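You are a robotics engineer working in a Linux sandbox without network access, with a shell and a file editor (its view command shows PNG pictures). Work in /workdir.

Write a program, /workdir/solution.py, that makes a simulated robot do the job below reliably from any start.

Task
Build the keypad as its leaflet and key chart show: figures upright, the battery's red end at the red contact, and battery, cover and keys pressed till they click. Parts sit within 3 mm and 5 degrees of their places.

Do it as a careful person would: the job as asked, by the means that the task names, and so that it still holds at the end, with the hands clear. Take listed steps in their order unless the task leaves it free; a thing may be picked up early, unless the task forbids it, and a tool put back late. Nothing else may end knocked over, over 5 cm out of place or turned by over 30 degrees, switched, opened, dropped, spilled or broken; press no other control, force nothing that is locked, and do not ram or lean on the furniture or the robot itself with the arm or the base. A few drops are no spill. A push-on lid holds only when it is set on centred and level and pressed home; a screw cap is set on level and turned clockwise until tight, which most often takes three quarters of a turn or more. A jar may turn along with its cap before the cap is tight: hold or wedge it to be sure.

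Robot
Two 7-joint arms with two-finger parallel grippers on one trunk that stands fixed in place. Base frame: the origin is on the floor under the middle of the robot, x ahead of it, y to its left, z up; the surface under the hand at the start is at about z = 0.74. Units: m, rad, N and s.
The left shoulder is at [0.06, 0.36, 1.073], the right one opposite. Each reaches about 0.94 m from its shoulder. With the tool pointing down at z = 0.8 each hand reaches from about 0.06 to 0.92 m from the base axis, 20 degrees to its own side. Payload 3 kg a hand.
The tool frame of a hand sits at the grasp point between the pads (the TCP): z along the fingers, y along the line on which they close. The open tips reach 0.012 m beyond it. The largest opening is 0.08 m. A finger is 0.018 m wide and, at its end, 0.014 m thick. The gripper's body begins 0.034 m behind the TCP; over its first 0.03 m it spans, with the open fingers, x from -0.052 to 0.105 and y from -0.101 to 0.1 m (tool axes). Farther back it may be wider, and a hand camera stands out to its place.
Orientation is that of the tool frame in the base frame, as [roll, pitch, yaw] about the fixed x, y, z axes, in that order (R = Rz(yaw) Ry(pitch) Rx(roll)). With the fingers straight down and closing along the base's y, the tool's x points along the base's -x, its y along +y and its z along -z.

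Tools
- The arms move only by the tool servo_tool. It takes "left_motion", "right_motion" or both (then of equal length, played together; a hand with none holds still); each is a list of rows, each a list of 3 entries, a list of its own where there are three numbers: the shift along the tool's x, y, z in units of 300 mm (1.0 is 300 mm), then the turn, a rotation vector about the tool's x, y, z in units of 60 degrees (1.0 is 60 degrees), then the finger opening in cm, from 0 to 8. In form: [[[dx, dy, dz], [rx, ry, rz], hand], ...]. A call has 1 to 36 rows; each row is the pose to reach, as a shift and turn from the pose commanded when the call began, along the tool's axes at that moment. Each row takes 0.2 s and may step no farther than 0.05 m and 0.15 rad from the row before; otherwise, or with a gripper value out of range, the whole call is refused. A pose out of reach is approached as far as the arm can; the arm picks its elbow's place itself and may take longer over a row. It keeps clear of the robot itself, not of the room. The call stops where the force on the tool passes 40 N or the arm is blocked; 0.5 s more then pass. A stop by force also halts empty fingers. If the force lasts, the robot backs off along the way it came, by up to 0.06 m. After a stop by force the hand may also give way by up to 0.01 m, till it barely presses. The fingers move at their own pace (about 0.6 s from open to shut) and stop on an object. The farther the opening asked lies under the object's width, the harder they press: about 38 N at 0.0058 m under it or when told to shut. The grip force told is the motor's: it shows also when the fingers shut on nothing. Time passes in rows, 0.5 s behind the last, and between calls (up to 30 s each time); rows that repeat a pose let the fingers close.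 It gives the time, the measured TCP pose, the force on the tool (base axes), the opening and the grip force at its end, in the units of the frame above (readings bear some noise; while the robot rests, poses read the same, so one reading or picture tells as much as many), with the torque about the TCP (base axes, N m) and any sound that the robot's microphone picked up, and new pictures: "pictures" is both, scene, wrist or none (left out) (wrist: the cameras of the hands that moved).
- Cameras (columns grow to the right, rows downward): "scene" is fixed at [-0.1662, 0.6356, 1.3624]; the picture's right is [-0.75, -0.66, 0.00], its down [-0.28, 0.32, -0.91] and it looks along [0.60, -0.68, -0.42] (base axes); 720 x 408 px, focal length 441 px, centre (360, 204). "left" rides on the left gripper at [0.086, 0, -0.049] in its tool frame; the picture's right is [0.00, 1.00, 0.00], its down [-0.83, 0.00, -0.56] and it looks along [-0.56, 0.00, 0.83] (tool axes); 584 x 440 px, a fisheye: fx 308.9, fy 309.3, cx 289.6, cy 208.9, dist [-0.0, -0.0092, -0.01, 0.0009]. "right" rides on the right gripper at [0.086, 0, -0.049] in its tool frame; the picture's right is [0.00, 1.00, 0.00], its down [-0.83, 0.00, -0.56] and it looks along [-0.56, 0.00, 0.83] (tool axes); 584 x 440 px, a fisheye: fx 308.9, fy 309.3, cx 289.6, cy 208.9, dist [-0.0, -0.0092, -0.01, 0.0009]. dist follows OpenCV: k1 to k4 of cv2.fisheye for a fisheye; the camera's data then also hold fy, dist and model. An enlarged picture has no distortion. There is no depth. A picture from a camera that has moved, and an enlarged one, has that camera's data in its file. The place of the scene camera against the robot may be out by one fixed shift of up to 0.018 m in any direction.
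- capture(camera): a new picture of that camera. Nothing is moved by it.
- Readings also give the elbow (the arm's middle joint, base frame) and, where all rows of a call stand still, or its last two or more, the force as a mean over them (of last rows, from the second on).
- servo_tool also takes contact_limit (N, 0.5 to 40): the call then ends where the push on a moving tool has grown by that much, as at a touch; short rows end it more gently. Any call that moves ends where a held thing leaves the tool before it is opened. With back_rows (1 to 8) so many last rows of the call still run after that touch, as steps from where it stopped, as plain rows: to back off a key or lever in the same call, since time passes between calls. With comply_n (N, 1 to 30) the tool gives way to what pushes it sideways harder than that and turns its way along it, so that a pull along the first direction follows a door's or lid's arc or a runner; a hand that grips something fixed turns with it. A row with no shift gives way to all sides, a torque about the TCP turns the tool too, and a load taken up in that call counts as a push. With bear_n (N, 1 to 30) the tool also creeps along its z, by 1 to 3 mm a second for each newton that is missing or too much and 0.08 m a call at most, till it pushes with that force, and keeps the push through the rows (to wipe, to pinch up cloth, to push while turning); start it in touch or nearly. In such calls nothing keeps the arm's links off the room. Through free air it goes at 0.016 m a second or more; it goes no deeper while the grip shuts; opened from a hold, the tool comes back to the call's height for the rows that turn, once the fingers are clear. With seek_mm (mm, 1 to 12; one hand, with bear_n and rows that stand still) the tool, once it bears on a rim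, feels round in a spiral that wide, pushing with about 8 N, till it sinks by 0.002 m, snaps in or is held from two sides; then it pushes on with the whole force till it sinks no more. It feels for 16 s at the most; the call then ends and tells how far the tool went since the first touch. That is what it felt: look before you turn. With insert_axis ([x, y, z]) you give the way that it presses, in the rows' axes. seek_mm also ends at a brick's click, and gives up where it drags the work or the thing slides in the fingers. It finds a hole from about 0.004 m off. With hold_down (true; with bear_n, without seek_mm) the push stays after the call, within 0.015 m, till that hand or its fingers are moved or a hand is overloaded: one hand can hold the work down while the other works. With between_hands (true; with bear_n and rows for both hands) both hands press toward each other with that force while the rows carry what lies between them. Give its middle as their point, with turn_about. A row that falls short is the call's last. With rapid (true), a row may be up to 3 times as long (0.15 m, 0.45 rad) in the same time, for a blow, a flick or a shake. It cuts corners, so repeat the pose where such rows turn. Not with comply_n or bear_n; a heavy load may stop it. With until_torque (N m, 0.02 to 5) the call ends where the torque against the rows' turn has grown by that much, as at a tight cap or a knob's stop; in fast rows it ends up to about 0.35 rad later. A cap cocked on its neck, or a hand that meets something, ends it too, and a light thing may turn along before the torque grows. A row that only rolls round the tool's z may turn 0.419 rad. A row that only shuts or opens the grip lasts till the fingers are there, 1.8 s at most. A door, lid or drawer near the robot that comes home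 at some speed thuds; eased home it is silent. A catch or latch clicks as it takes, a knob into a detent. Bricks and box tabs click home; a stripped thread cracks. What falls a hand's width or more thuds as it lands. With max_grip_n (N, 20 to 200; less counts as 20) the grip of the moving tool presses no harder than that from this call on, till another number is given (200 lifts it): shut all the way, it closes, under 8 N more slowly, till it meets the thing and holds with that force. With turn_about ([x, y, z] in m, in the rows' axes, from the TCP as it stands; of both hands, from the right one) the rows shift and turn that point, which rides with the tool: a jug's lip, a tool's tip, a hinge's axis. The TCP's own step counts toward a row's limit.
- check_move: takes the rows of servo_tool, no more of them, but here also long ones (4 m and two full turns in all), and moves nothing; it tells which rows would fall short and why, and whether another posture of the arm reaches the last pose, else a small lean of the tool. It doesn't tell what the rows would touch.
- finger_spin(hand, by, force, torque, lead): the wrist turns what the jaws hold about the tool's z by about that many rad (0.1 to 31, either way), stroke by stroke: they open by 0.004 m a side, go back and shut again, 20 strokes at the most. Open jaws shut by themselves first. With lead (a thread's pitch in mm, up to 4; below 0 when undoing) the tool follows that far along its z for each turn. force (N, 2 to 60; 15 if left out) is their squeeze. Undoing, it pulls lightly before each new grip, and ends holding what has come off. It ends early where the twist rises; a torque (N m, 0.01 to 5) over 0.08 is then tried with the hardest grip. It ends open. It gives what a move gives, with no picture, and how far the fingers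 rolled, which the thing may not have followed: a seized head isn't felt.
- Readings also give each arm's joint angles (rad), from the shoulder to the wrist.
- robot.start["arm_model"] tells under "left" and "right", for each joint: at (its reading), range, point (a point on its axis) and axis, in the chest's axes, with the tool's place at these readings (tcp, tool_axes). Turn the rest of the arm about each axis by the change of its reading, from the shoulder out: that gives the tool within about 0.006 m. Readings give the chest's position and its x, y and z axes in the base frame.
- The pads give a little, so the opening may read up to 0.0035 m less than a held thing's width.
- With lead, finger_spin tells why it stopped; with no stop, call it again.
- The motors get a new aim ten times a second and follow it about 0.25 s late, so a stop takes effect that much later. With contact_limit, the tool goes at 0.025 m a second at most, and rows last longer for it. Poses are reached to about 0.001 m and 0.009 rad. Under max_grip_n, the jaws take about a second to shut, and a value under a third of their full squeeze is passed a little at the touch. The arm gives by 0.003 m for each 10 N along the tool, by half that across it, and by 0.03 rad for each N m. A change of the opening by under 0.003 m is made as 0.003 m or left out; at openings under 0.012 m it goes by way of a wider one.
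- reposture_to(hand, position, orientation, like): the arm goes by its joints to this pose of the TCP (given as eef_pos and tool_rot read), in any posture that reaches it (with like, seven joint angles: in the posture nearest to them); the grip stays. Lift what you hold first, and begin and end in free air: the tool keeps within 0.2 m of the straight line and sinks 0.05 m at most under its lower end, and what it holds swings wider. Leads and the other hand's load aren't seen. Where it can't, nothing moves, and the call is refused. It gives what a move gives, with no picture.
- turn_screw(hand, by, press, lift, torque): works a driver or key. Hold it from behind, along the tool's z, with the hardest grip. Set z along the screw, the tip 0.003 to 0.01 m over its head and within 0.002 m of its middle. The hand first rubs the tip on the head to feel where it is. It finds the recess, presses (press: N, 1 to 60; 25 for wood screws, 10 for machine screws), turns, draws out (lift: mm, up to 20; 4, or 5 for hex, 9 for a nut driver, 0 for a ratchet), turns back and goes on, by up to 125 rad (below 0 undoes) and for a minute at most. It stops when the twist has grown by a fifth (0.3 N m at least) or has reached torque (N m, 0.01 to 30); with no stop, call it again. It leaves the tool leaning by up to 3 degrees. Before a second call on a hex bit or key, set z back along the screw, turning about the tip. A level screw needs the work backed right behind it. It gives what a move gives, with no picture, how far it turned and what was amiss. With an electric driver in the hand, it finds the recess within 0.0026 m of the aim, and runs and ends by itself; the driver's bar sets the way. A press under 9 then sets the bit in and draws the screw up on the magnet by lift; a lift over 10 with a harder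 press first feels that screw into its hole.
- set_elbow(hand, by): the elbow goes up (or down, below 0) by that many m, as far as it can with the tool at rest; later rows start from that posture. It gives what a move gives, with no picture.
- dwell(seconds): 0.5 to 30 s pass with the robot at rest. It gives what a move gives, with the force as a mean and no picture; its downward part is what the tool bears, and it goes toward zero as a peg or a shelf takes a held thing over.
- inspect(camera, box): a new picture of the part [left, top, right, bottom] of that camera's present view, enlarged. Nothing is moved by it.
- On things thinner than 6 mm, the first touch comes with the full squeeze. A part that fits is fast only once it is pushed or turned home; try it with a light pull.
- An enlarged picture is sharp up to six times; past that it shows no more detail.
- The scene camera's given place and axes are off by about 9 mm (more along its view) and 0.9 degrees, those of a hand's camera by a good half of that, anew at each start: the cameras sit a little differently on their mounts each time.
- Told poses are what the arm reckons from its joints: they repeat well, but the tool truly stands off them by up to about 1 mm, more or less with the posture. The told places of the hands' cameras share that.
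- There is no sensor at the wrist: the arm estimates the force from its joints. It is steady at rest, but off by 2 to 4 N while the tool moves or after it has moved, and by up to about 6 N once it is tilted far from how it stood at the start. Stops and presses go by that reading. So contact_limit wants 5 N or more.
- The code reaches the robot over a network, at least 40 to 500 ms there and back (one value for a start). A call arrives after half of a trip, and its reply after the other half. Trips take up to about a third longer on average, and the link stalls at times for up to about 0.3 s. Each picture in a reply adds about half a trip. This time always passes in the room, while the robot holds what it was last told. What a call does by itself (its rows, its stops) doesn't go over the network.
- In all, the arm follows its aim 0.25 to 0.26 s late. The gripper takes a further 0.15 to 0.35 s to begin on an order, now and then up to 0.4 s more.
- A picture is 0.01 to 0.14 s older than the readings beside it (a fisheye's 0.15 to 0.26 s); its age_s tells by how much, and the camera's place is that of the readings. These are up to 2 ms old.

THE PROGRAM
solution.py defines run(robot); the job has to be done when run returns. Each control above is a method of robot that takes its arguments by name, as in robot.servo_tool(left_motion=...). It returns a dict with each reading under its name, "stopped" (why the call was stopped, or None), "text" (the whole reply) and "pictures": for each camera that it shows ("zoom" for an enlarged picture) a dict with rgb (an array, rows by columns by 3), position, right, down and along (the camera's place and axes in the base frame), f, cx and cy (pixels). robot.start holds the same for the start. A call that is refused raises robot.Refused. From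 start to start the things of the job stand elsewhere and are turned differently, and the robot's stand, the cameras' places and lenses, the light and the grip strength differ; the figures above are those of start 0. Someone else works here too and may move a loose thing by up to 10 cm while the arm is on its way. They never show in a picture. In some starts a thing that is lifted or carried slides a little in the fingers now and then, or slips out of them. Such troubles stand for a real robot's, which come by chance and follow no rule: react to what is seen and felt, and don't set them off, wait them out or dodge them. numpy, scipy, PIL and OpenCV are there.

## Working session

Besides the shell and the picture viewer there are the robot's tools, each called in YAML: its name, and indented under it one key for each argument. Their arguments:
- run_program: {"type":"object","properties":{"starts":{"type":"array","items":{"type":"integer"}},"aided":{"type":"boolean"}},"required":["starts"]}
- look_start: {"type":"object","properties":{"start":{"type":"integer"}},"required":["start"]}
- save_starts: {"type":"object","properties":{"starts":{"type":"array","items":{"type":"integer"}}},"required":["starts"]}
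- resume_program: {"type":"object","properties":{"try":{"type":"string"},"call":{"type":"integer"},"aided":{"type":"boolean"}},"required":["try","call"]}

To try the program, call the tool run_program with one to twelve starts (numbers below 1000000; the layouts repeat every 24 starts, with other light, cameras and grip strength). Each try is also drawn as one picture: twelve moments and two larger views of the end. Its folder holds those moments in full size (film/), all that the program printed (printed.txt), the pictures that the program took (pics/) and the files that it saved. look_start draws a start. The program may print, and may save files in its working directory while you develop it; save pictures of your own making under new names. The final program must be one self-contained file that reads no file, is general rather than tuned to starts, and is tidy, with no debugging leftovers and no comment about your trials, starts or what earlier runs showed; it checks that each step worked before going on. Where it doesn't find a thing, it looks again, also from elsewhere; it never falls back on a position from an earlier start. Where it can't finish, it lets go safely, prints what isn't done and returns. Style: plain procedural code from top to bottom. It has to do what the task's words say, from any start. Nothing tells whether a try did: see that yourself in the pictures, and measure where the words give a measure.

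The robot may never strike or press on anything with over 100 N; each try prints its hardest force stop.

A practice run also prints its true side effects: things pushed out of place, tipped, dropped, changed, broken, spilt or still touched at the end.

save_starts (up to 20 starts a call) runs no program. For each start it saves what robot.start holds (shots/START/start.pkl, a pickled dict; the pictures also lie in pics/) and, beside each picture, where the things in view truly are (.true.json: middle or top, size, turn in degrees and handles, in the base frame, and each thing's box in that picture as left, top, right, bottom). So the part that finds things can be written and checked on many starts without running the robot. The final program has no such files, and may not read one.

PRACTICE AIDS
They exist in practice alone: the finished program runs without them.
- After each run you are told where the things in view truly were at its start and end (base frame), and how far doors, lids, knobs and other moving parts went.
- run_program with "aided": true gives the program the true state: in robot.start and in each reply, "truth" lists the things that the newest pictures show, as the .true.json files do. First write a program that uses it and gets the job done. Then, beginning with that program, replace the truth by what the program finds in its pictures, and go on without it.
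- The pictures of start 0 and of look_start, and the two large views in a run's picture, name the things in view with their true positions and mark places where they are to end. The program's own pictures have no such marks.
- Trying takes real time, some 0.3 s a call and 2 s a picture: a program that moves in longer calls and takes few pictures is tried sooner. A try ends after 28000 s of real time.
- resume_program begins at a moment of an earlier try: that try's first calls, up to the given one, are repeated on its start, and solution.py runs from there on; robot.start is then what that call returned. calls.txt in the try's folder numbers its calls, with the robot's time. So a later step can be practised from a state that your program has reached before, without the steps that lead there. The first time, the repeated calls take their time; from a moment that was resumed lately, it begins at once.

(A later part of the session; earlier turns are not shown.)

View /workdir/dev/m.png

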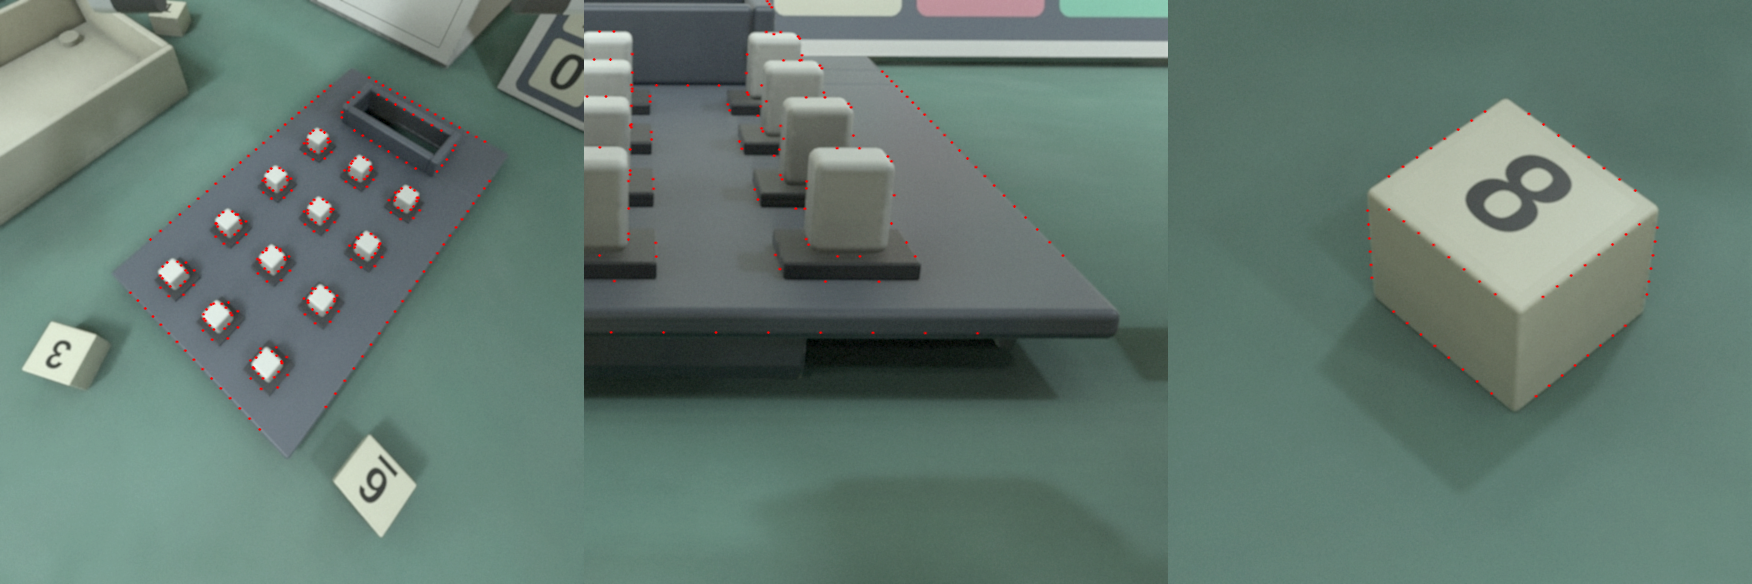

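```bash
cd /workdir; ls; ls dev runs; cat dev/base.py; cat dev/ef.py; cat dev/ef2.py
```

```text
dev
pics
runs
shots
solution.py
start0
dev:
XL.pkl
XR.pkl
base.py
e1.py
e2.py
e3.py
e4.py
e5.py
ef.py
ef2.py
m.png
m2.png
mont.py
pm.py
sheet.py
sheet0.png
sheet1.png
sheet2.png
sheet3.png
t.py
vis.py

runs:
002_start1
004_start0
005_start0
006_start0
007_start0
008_start0
import numpy as np, cv2, pickle, time
from scipy.spatial.transform import Rotation as Rot
DOWN = np.diag([-1., 1., -1.])
S = {}
def note(r):
    S['r'] = r
    return r
def pose(hand):
    r = S['r']
    return np.array(r[hand + '_eef_pos']), Rot.from_euler('xyz', r[hand + '_tool_rot']).as_matrix()
def rz(a): return Rot.from_euler('z', a).as_matrix()
def ry(a): return Rot.from_euler('y', a).as_matrix()
def rx(a): return Rot.from_euler('x', a).as_matrix()
def rows_to(hand, way, opening, step=0.045, turn=0.14):
    p0, R0 = pose(hand)
    rows, p, R = [], p0, R0
    for q, Q in way:
        q = np.array(q, float)
        w = Rot.from_matrix(R.T @ Q).as_rotvec()
        n = max(1, int(np.ceil(max(np.linalg.norm(q - p) / step, np.linalg.norm(w) / turn))))
        for i in range(1, n + 1):
            pi = p + (q - p) * i / n
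            Ri = R @ Rot.from_rotvec(w * i / n).as_matrix()
            rows.append([list(map(float, R0.T @ (pi - p0) / 0.3)), list(map(float, Rot.from_matrix(R0.T @ Ri).as_rotvec() / (np.pi / 3))), float(opening * 100)])
        p, R = q, Q
    return rows
def go(hand, p, R, opening, step=0.045, hold=0, **kw):
    rows = rows_to(hand, [(p, R)], opening, step)
    rows += [rows[-1]] * hold
    r = note(S['robot'].servo_tool(**{hand + '_motion': rows}, **kw))
    return r
def show(tag, hand):
    r = S['r']
    print(tag, 't', r['time_s'], r[hand + '_eef_pos'], r[hand + '_tool_rot'], 'F', r[hand + '_wrist_force'], 'T', r[hand + '_ft_torque'], 'open', r[hand + '_opening'], r[hand + '_grasp_force'], 'stop', r['stopped'])
SH = {'left': np.array([0.06, 0.36, 1.073]), 'right': np.array([0.06, -0.36, 1.073])}
def stretch(hand, p, R):
    d = np.array(p) - 0.207 * R[:, 2] - SH[hand]
    a = d @ R[:, 2]
    return np.hypot(a, np.linalg.norm(d - a * R[:, 2]) - 0.088)
def proj(c, P):
    d=np.asarray(P,float)-c['position']
    x,y,z=d@c['right'],d@c['down'],d@c['along']
    r=np.hypot(x,y)+1e-12; t=np.arctan2(r,z); k=c['dist']
    td=t*(1+k[0]*t**2+k[1]*t**4+k[2]*t**6+k[3]*t**8)
    return np.stack([c['cx']+c['f']*td*x/r,c['cy']+c['fy']*td*y/r],-1)
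CAM_P = np.array([0.086,0,-0.049]); CAM_R = np.stack([[0,1,0],[-0.8263,0,-0.5632],[-0.5632,0,0.8263]],1)
def zoom(hand, pts, name=None):
    p,R = pose(hand); c = dict(S['robot'].start['pictures'][hand]); C=R@CAM_R
    c.update(position=p+R@CAM_P,right=C[:,0],down=C[:,1],along=C[:,2])
    uv = proj(c, pts); lo=np.maximum(uv.min(0),0); hi=np.minimum(uv.max(0),[583,439])
    z = S['robot'].inspect(camera=hand, box=[int(lo[0]),int(lo[1]),int(hi[0]),int(hi[1])])
    z0 = z['pictures']['zoom']
    if name: pickle.dump(dict(z0, reading={k:v for k,v in z.items() if k!='pictures'}, before={k:v for k,v in S['r'].items() if k!='pictures'}, hand=hand), open(name+'.pkl','wb'))
    return z0
def boxpts(c,h):
    return np.array([[c[0]+a*h[0],c[1]+b*h[1],c[2]+d*h[2]] for a in(-1,1) for b in(-1,1) for d in(-1,1)])
def view_pose(target, dist, yaw, tilt, off=0.1):
    R = rz(yaw)@ry(-tilt)@DOWN
    C = R@CAM_R
    d = C[:,2]*np.cos(off)-C[:,1]*np.sin(off)
    return np.array(target)-dist*d-R@CAM_P, R
import numpy as np, cv2, pickle, glob
from scipy.spatial.transform import Rotation as Rot
from scipy.optimize import least_squares
from vis import grid, save
def T_of(p,R):
    T=np.eye(4); T[:3,:3]=R; T[:3,3]=p; return T
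def exp6(v): return T_of(v[:3],Rot.from_rotvec(v[3:6]).as_matrix())
def tf(T,P): return np.asarray(P)@T[:3,:3].T+T[:3,3]
inv=np.linalg.inv
def told(c): return T_of(c['position'],Rot.from_matrix(np.stack([c['right'],c['down'],c['along']],1)).as_matrix())
def pix(c,Pc): return np.stack([c['cx']+c['f']*Pc[...,0]/Pc[...,2],c['cy']+c['f']*Pc[...,1]/Pc[...,2]],-1)-0.5
def seg(a,b,n,m=0.12):
    a,b=np.array(a,float),np.array(b,float); t=np.linspace(m,1-m,n)[:,None]
    return np.hstack([a+t*(b-a),np.tile((b-a)/np.linalg.norm(b-a),(n,1))])
def rect(x0,x1,y0,y1,z,nx,ny,m=0.12):
    return np.vstack([seg((x0,y,z),(x1,y,z),nx,m) for y in(y0,y1)]+[seg((x,y0,z),(x,y1,z),ny,m) for x in(x0,x1)])
def posts(x0,x1,y0,y1,z0,z1,n): return np.vstack([seg((x,y,z0),(x,y,z1),n,0.25) for x in(x0,x1) for y in(y0,y1)])
def circ(x,y,z,r,n):
    a=np.arange(n)*2*np.pi/n
    return np.stack([x+r*np.cos(a),y+r*np.sin(a),z+0*a,-np.sin(a),np.cos(a),0*a],1)
def hidden(P,eye,boxes,shrink=0.0003):
    B=np.array(boxes,float).reshape(-1,3,2); lo=B[:,:,0]+shrink; hi=B[:,:,1]-shrink
    d=eye-P; d=np.where(abs(d)<1e-9,1e-9,d)
    a=(lo[None]-P[:,None])/d[:,None]; b=(hi[None]-P[:,None])/d[:,None]
    t0=np.minimum(a,b).max(2); t1=np.maximum(a,b).min(2)
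    return ((t1>np.maximum(t0,0))&(t0<1)).any(1)
def prep(c):
    c['im']=cv2.GaussianBlur(np.sqrt(c['rgb'].astype(np.float32)/255),(0,0),0.8); return c
def match(c,Tco,E,boxes,L):
    P=tf(Tco,E[:,:3]); uv=pix(c,P); t=pix(c,P+1e-4*E[:,3:]@Tco[:3,:3].T)-uv
    t/=np.linalg.norm(t,axis=1,keepdims=True)+1e-12; n=t[:,::-1]*[1,-1]
    ok=~hidden(E[:,:3],inv(Tco)[:3,3],boxes)&(uv.min(1)>4)&(uv.max(1)<579)
    s=np.arange(-L-1,L+1.01,0.5)
    g=(uv[:,None,None]+s[None,:,None,None]*n[:,None,None]+np.arange(-2,3)[None,None,:,None]*t[:,None,None]).astype(np.float32)
    pr=cv2.remap(c['im'],g[...,0].reshape(len(E),-1),g[...,1].reshape(len(E),-1),cv2.INTER_LINEAR,borderMode=cv2.BORDER_REPLICATE).reshape(len(E),len(s),5,3).mean(2)
    d=np.linalg.norm(pr[:,2:]-pr[:,:-2],axis=2); s=s[1:-1]
    pk=(d[:,1:-1]>=d[:,:-2])&(d[:,1:-1]>=d[:,2:])
    k=(d[:,1:-1]*pk*np.exp(-0.5*(s[1:-1]/L)**2*2)).argmax(1)+1; i=np.arange(len(E))
    a,b,cc=d[i,k-1],d[i,k],d[i,k+1]
    off=s[k]+0.5*np.clip(0.5*(a-cc)/np.minimum(a-2*b+cc,-1e-9),-1,1)
    ok&=(b>0.008)&pk[i,k-1]
    return ok,uv+off[:,None]*n,n,b
def joint(views,model,par,free,objT,dX,Ls,sig=(0.0003,0.0007),fitX=True):
    par=dict(par); N=len(views); per=np.zeros((N,6))
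    x=np.r_[np.zeros(6),np.zeros(6),per.ravel(),[par[k] for k in free]]
    def un(x):
        p=dict(par); p.update(zip(free,x[12+6*N:]))
        X=dX@exp6(x[:6]); O=objT@exp6(x[6:12])
        return p,X,O,[inv(told(c)@X)@O@exp6(x[12+6*i:18+6*i]) for i,c in enumerate(views)]
    for L in Ls:
        p,X,O,Ts=un(x); E,B=model(p)
        M=[match(c,T,E,B,L) for c,T in zip(views,Ts)]
        def res(x,split=False):
            p,X,O,Ts=un(x); E,B=model(p)
            r=[((pix(c,tf(T,E[ok,:3]))-q[ok])*n[ok]).sum(1) for c,T,(ok,q,n,b) in zip(views,Ts,M)]
            if split: return r
            r=np.concatenate(r); s=max(0.4,L/8); r=np.sign(r)*np.sqrt(np.log1p((r/s)**2))
            pr=x[12:12+6*N].reshape(N,6)/np.repeat(sig,3)
            return np.r_[r,pr.ravel(),x[:3]/(0.01 if fitX else 1e-6),x[3:6]/(0.02 if fitX else 1e-6),x[9:11]/0.003]
        x=least_squares(res,x,x_scale=1e-3,max_nfev=8).x
    p,X,O,Ts=un(x); r=res(x,True)
    print('rms px',[round(float(np.median(abs(a))),2) for a in r],[len(a) for a in r])
    print('X',(X[:3,3]*1000).round(2),np.degrees(Rot.from_matrix(X[:3,:3]).as_rotvec()).round(3),'obj',(O[:3,3]*1000).round(2),np.degrees(Rot.from_matrix(O[:3,:3]).as_rotvec()).round(3))
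    print((x[12:12+6*N].reshape(N,6)*[1e3,1e3,1e3,57.3,57.3,57.3]).round(2))
    print({k:round(float(p[k])*1000,2) for k in free})
    return p,X,O,Ts
def ortho(c,Tco,o,eu,ev,ur,vr,res):
    u=np.arange(ur[0],ur[1],res); v=np.arange(vr[0],vr[1],res)
    P=np.asarray(o)+u[None,:,None]*np.asarray(eu)+v[:,None,None]*np.asarray(ev)
    m=pix(c,tf(Tco,P)).astype(np.float32)
    im=cv2.remap(c['rgb'],m[...,0],m[...,1],cv2.INTER_CUBIC)
    return grid((255*(im/255.)**0.7).astype(np.uint8),ur,vr,res)
def overlay(c,Tco,E,B):
    im=(255*(c['rgb']/255.)**0.7).astype(np.uint8).copy()
    ok=~hidden(E[:,:3],inv(Tco)[:3,3],B)
    for u,v in pix(c,tf(Tco,E[ok,:3])): cv2.circle(im,(int(u*16),int(v*16)),12,(255,0,0),-1,cv2.LINE_AA,4)
    return im[::-1,::-1]
def views(pat): return [prep(pickle.load(open(f,'rb'))) for f in sorted(glob.glob(pat),key=lambda s:(len(s),s))]
XN=T_of([0.086,0,-0.0495],Rot.from_matrix(np.stack([[0,1,0],[-0.8263,0,-0.5632],[-0.5632,0,0.8263]],1)).as_matrix())
def tool(c):
    r=c['before'];h=c['hand']
    return T_of(r[h+'_eef_pos'],Rot.from_euler('xyz',r[h+'_tool_rot']).as_matrix())
def told(c): return tool(c)@XN
mm=lambda **k:{a:b/1000 for a,b in k.items()}
np.set_printoptions(suppress=True,linewidth=150)
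from ef import *
def box_edges(box, r, step, crease=False, skip=''):
    """rows: point(3) tangent(3) n1(3) n2(3) radius crease ; box = x0,x1,y0,y1,z0,z1"""
    B=np.array(box,float).reshape(3,2)+[r,-r]; I=np.eye(3); rows=[]
    for a in range(3):
        b,c=(a+1)%3,(a+2)%3
        L=B[a,1]-B[a,0]; n=step[a]
        for i in(0,1):
            for j in(0,1):
                n1,n2=I[b]*(2*i-1),I[c]*(2*j-1)
                kind='v' if a==2 else 't' if (n1+n2)[2]>0 else 'b'
                if kind in skip: continue
                for s in (np.arange(n)+0.5)/n:
                    p=np.zeros(3); p[a]=B[a,0]+(0.1+0.8*s)*L; p[b]=B[b,i]; p[c]=B[c,j]
                    rows.append(np.r_[p,I[a],n1,n2,r,crease and kind=='t'])
    return np.array(rows)
def painted(E,n=(0,0,1)):
    return np.hstack([E,np.tile(np.r_[n,n,0,1],(len(E),1))])
def seen(E,eye):
    v=eye-E[:,:3]; v/=np.linalg.norm(v,axis=1,keepdims=True)
    a=(v*E[:,6:9]).sum(1); b=(v*E[:,9:12]).sum(1)
    sil=a*b<0; cre=(np.minimum(a,b)>0.15)&(E[:,13]>0)
    m=np.where(sil[:,None],abs(b)[:,None]*E[:,6:9]+abs(a)[:,None]*E[:,9:12],E[:,6:9]+E[:,9:12])
    m/=np.linalg.norm(m,axis=1,keepdims=True)+1e-12
    return np.hstack([E[:,:3]+E[:,12:13]*m,E[:,3:6]]),sil|cre
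FING=[[-0.009,0.009,-0.055,-0.04,-0.005,0.012],[-0.009,0.009,0.04,0.055,-0.005,0.012],[-0.011,0.011,-0.067,-0.048,-0.035,-0.004],[-0.011,0.011,0.048,0.067,-0.035,-0.004],[-0.02,0.02,-0.1,0.1,-0.1,-0.033]]
def joint2(groups,model,par,free,dX,Ls,sig=(0.0003,0.0012),fitX=True,tilt=0.002):
    """groups: list of (views,objT)"""
    par=dict(par); V=[(g,c) for g,(vs,_) in enumerate(groups) for c in vs]; N=len(V); G=len(groups); k0=6+6*G
    x=np.r_[np.zeros(k0+6*N),[par[k] for k in free]]
    def un(x):
        p=dict(par); p.update(zip(free,x[k0+6*N:]))
        X=dX@exp6(x[:6]); O=[T@exp6(x[6+6*g:12+6*g]) for g,(_,T) in enumerate(groups)]
        return p,X,O,[inv(told(c)@X)@O[g]@exp6(x[k0+6*i:k0+6+6*i]) for i,(g,c) in enumerate(V)]
    cache={}
    def mod(p):
        k=tuple(p.values())
        if k not in cache: cache[k]=model(p)
        return cache[k]
    for L in Ls:
        p,X,O,Ts=un(x); E,B=mod(p); M=[]
        for (g,c),T in zip(V,Ts):
            S,vis=seen(E,inv(T)[:3,3]); ok,q,n,b=match(c,T,S,B,L)
            H=XN@X; ok&=vis&~hidden(tf(H@T,S[:,:3]),H[:3,3],FING); M.append((ok,q,n,np.minimum(b/0.04,1)))
        def res(x,split=False):
            p,X,O,Ts=un(x); E,B=mod(p)
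            r=[((pix(c,tf(T,seen(E[ok],inv(T)[:3,3])[0][:,:3]))-q[ok])*n[ok]).sum(1) for (g,c),T,(ok,q,n,b) in zip(V,Ts,M)]
            if split: return r
            w=np.concatenate([m[3][m[0]] for m in M])
            r=np.concatenate(r); s=max(0.4,L/8); r=np.sign(r)*np.sqrt(np.log1p((r/s)**2))*w
            pr=x[k0:k0+6*N].reshape(N,6)/np.repeat(sig,3)
            return np.r_[r,pr.ravel(),x[:3]/(0.01 if fitX else 1e-6),x[3:6]/(0.02 if fitX else 1e-6),np.concatenate([o[2,:2] for o in O])/tilt]
        x=least_squares(res,x,x_scale=1e-3,max_nfev=6).x
    p,X,O,Ts=un(x); r=res(x,True)
    print('med px',[round(float(np.median(abs(a))),2) for a in r],[len(a) for a in r])
    print('X',(X[:3,3]*1000).round(2),np.degrees(Rot.from_matrix(X[:3,:3]).as_rotvec()).round(3),[((o[:3,3]*1000).round(2),np.degrees(Rot.from_matrix(o[:3,:3]).as_rotvec()).round(2)) for o in O])
    print('view dev',(x[k0:k0+6*N].reshape(N,6)*[1e3,1e3,1e3,57.3,57.3,57.3]).std(0).round(2))
    print({k:round(float(p[k])*1000,2) for k in free})
    return p,X,O,Ts
def overlay2(c,T,E,B):
    S,vis=seen(E,inv(T)[:3,3]); return overlay(c,T,S[vis],B)
def shrunk(b,r): return list(np.array(b,float)+np.tile([r,-r],3)*0.45)
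```

```bash
cd /workdir; cat dev/e5.py; cat dev/vis.py; cat dev/pm.py; cat shots/0/pics/000_left.true.json | head -c 3000; ls shots/0/pics
```

```text
def run(robot):
    S['robot'] = robot; note(robot.start)
    seen={}
    def rec(r,n):
        for t in r.get('truth',[]):
            if 'key cap' not in t['name']: seen[(t['name'],tuple(t['centre']))]=t
        for k,c in r['pictures'].items(): pickle.dump(c,open(f'w_{n}_{k}.pkl','wb'))
    rec(go('right',[0.6,-0.35,1.05],DOWN,0.08,hold=3,pictures='wrist'),0)
    rec(go('right',[0.78,-0.30,0.9],DOWN,0.08,hold=3,pictures='wrist'),1)
    rec(go('right',[0.65,-0.25,0.83],rz(-1)@DOWN,0.08,hold=3,pictures='wrist'),2)
    go('right',[0.5,-0.35,1.05],DOWN,0.08)
    rec(go('left',[0.7,0.4,1.05],DOWN,0.08,hold=3,pictures='wrist'),3)
    rec(go('left',[0.75,0.45,0.95],DOWN,0.08,hold=3,pictures='wrist'),4)
    rec(go('left',[0.70,0.30,0.84],rz(1.2)@DOWN,0.08,hold=3,pictures='wrist'),5)
    rec(go('left',[0.80,0.25,0.86],rz(1.57)@DOWN,0.08,hold=3,pictures='wrist'),6)
    rec(go('left',[0.75,0.4,0.95],rz(-0.8)@DOWN,0.08,hold=3,pictures='wrist'),7)
    rec(go('left',[0.7,0.3,0.86],DOWN,0.08,hold=3,pictures='wrist'),8)
    rec(go('left',[0.71,0.27,0.785],ry(-0.35)@DOWN,0.08,hold=3,pictures='wrist'),9)
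    zoom('left',boxpts([0.75,0.225,0.757],[0.01,0.05,0.015]),'u_0')
    go('left',[0.7,0.3,0.9],DOWN,0.08)
    for t in seen.values(): print(t)
import numpy as np, cv2, json, pickle
def load(path):
    c=json.load(open(path[:-4]+'.json')); c={k:(np.array(v) if isinstance(v,list) else v) for k,v in c.items()}
    c['rgb']=cv2.imread(path)[:,:,::-1].copy(); return c
def project(c,P):
    d=np.asarray(P,float)-c['position']
    x,y,z=d@c['right'],d@c['down'],d@c['along']
    if c.get('model')=='fisheye':
        r=np.hypot(x,y)+1e-12; t=np.arctan2(r,z); k=c['dist']
        td=t*(1+k[0]*t**2+k[1]*t**4+k[2]*t**6+k[3]*t**8)
        return np.stack([c['cx']+c['f']*td*x/r,c['cy']+c['fy']*td*y/r],-1)
    return np.stack([c['cx']+c['f']*x/z,c['cy']+c['f']*y/z],-1)
def plane(c,o,eu,ev,ur,vr,res):
    u=np.arange(ur[0],ur[1],res); v=np.arange(vr[0],vr[1],res)
    P=np.asarray(o)+u[None,:,None]*np.asarray(eu)+v[:,None,None]*np.asarray(ev)
    m=project(c,P).astype(np.float32)
    return cv2.remap(c['rgb'],m[...,0],m[...,1],cv2.INTER_CUBIC)
def grid(im,ur,vr,res,step=0.01):
    im=im.copy(); ov=im.copy()
    for u in np.arange(np.ceil(ur[0]/step)*step,ur[1],step):
        x=int(round((u-ur[0])/res)); cv2.line(ov,(x,0),(x,im.shape[0]),(255,0,0),1); cv2.putText(im,f'{u*1000:.0f}',(x+1,10),0,0.35,(255,255,0),1)
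    for v in np.arange(np.ceil(vr[0]/step)*step,vr[1],step):
        y=int(round((v-vr[0])/res)); cv2.line(ov,(0,y),(im.shape[1],y),(255,0,0),1); cv2.putText(im,f'{v*1000:.0f}',(0,y-1),0,0.35,(255,255,0),1)
    return cv2.addWeighted(im,0.75,ov,0.25,0)
def save(n,im): cv2.imwrite(n,im[:,:,::-1])
import sys,cv2,numpy as np,pickle
out,cols,sc=sys.argv[1],int(sys.argv[2]),float(sys.argv[3])
ims=[]
for f in sys.argv[4:]:
    im=pickle.load(open(f,'rb'))['rgb'][::-1,::-1,::-1].copy()
    im=(255*(im/255.)**0.7).astype(np.uint8)
    im=cv2.resize(im,None,fx=sc,fy=sc,interpolation=cv2.INTER_AREA if sc<1 else cv2.INTER_CUBIC)
    cv2.putText(im,f.split('/')[-1][:-4],(5,15),0,0.5,(0,255,255),1)
    ims.append(im)
h=max(i.shape[0] for i in ims);w=max(i.shape[1] for i in ims)
rows=(len(ims)+cols-1)//cols
M=np.zeros((rows*h,cols*w,3),np.uint8)
for k,i in enumerate(ims):
    M[k//cols*h:k//cols*h+i.shape[0],k%cols*w:k%cols*w+i.shape[1]]=i
cv2.imwrite(out,M)
{"time_s": 0.0, "things": [{"name": "circuit board", "centre": [0.816, 0.225, 0.77], "size": [0.088, 0.15, 0.023], "yaw": -90.0, "tilt": 0, "foot_top_z": [0.759, 0.782], "box": [211, 190, 280, 279]}, {"name": "battery cell", "centre": [0.665, 0.139, 0.756], "size": [0.05, 0.014, 0.014], "yaw": 154.0, "tilt": 0, "foot_top_z": [0.749, 0.763], "box": [162, 116, 184, 156]}, {"name": "keypad cover", "centre": [0.815, -0.115, 0.76], "size": [0.104, 0.172, 0.022], "yaw": -90.0, "tilt": 0, "foot_top_z": [0.749, 0.771], "box": [28, 184, 101, 267]}, {"name": "seven key cap", "centre": [0.849, 0.35, 0.756], "size": [0.02, 0.018, 0.015], "yaw": 116.0, "tilt": 0, "foot_top_z": [0.749, 0.764], "box": [326, 243, 343, 262]}, {"name": "eight key cap", "centre": [0.62, -0.178, 0.756], "size": [0.02, 0.018, 0.015], "yaw": 171.0, "tilt": 0, "foot_top_z":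 [0.749, 0.764], "box": [-3, 120, 14, 141]}, {"name": "nine key cap", "centre": [0.6, -0.06, 0.756], "size": [0.02, 0.018, 0.015], "yaw": 82.0, "tilt": 0, "foot_top_z": [0.749, 0.764], "box": [36, 96, 57, 118]}, {"name": "four key cap", "centre": [0.597, 0.061, 0.756], "size": [0.02, 0.018, 0.015], "yaw": 129.0, "tilt": 0, "foot_top_z": [0.749, 0.764], "box": [98, 78, 123, 104]}, {"name": "five key cap", "centre": [0.688, 0.22, 0.756], "size": [0.02, 0.018, 0.015], "yaw": 128.0, "tilt": 0, "foot_top_z": [0.749, 0.764], "box": [226, 140, 250, 164]}, {"name": "six key cap", "centre": [0.743, -0.193, 0.756], "size": [0.02, 0.018, 0.015], "yaw": 86.0, "tilt": 0, "foot_top_z": [0.749, 0.764], "box": [15, 187, 29, 202]}, {"name": "one key cap", "centre": [0.861, 0.062, 0.756], "size": [0.02, 0.018, 0.015], "yaw": -58.0, "tilt": 0, "foot_top_z": [0.749, 0.764], "box": [145, 250, 162, 263]}, {"name": "two key cap", "centre": [0.757, 0.137, 0.756], "size": [0.02, 0.018, 0.015], "yaw": -140.0, "tilt": 0, "foot_top_z": [0.749, 0.764], "box": [173, 189, 194, 210]}, {"name": "three key cap", "centre": [0.699, -0.079, 0.756], "size": [0.02, 0.018, 0.015], "yaw": 115.0, "tilt": 0, "foot_top_z": [0.749, 0.764], "box": [46, 159, 63, 179]}, {"name": "zero key cap", "centre": [0.588, -0.231, 0.756], "size": [0.02, 0.018, 0.015], "yaw": 11.0, "tilt": 0, "foot_top_z": [0.749, 0.764], "box": [-21, 107, -4, 128]}, {"name": "clear key cap", "centre": [0.837, 0.31, 0.756], "size": [0.02, 0.018, 0.015], "yaw": 145.0, "tilt": 0, "foot_top_z": [0.749, 0.764], "box": [299, 236, 317, 256]}, {"name": "total key cap", "centre": [0.596, 0.205, 0.756], "size": [0.02, 0.018, 0.015], "yaw": -62.0, "tilt": 0, "foot_top_z": [0.749, 0.764], "box": [207, 65, 233, 90]}, {"name": "peg", "centre": [0.62, -0.32, 0.746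], "size": [0.072, 0.017, 0.012], "yaw": 5.0, "tilt": 0, "foot_top_z": [0.74, 0.752], "box": [-37, 114, -11, 161]}]}000_left.json
000_left.png
000_left.true.json
000_right.json
000_right.png
000_right.true.json
000_scene.json
000_scene.png
000_scene.true.json
```

View /workdir/start0/pics/000_scene.png

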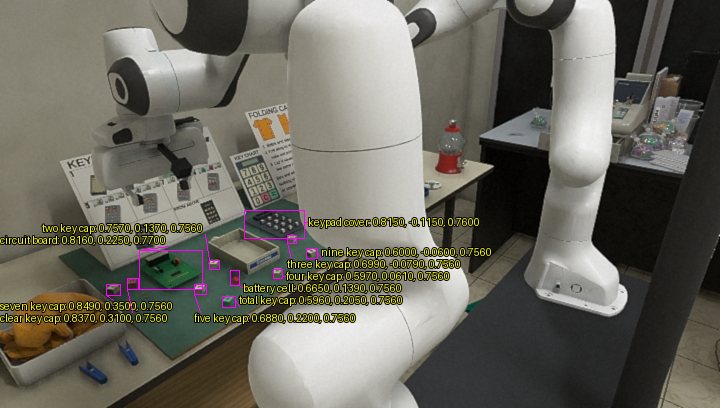

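```bash
cd /workdir/dev; python3 pm.py m.png 2 1.3 ../runs/008_start0/w_0_right.pkl ../runs/008_start0/w_3_left.pkl ../runs/008_start0/w_1_right.pkl ../runs/008_start0/w_8_left.pkl; python3 pm.py m2.png 4 0.7 ../runs/006_start0/v_*.pkl; ls ../runs/006_start0 ../runs/007_start0
```

```text
../runs/006_start0:
calls.txt
f_0.015.pkl
f_0.04.pkl
f_0.08.pkl
film
film.png
pics
printed.txt
solution.py
v_board_0.pkl
v_board_1.pkl
v_board_2.pkl
v_board_3.pkl
v_board_4.pkl
v_board_5.pkl
v_board_6.pkl
v_case_10.pkl
v_case_11.pkl
v_case_12.pkl
v_case_13.pkl
v_case_7.pkl
v_case_8.pkl
v_case_9.pkl
v_cover_14.pkl
v_cover_15.pkl
v_cover_16.pkl
v_cover_17.pkl
v_cover_18.pkl
v_cover_19.pkl
v_cover_20.pkl

../runs/007_start0:
a_0.pkl
b_0.pkl
b_1.pkl
b_2.pkl
b_3.pkl
c_0.pkl
c_1.pkl
c_2.pkl
c_3.pkl
c_4.pkl
calls.txt
film
film.png
k_0.pkl
k_1.pkl
k_2.pkl
k_3.pkl
k_4.pkl
k_5.pkl
k_6.pkl
k_7.pkl
p_0.pkl
p_1.pkl
pics
printed.txt
solution.py
```

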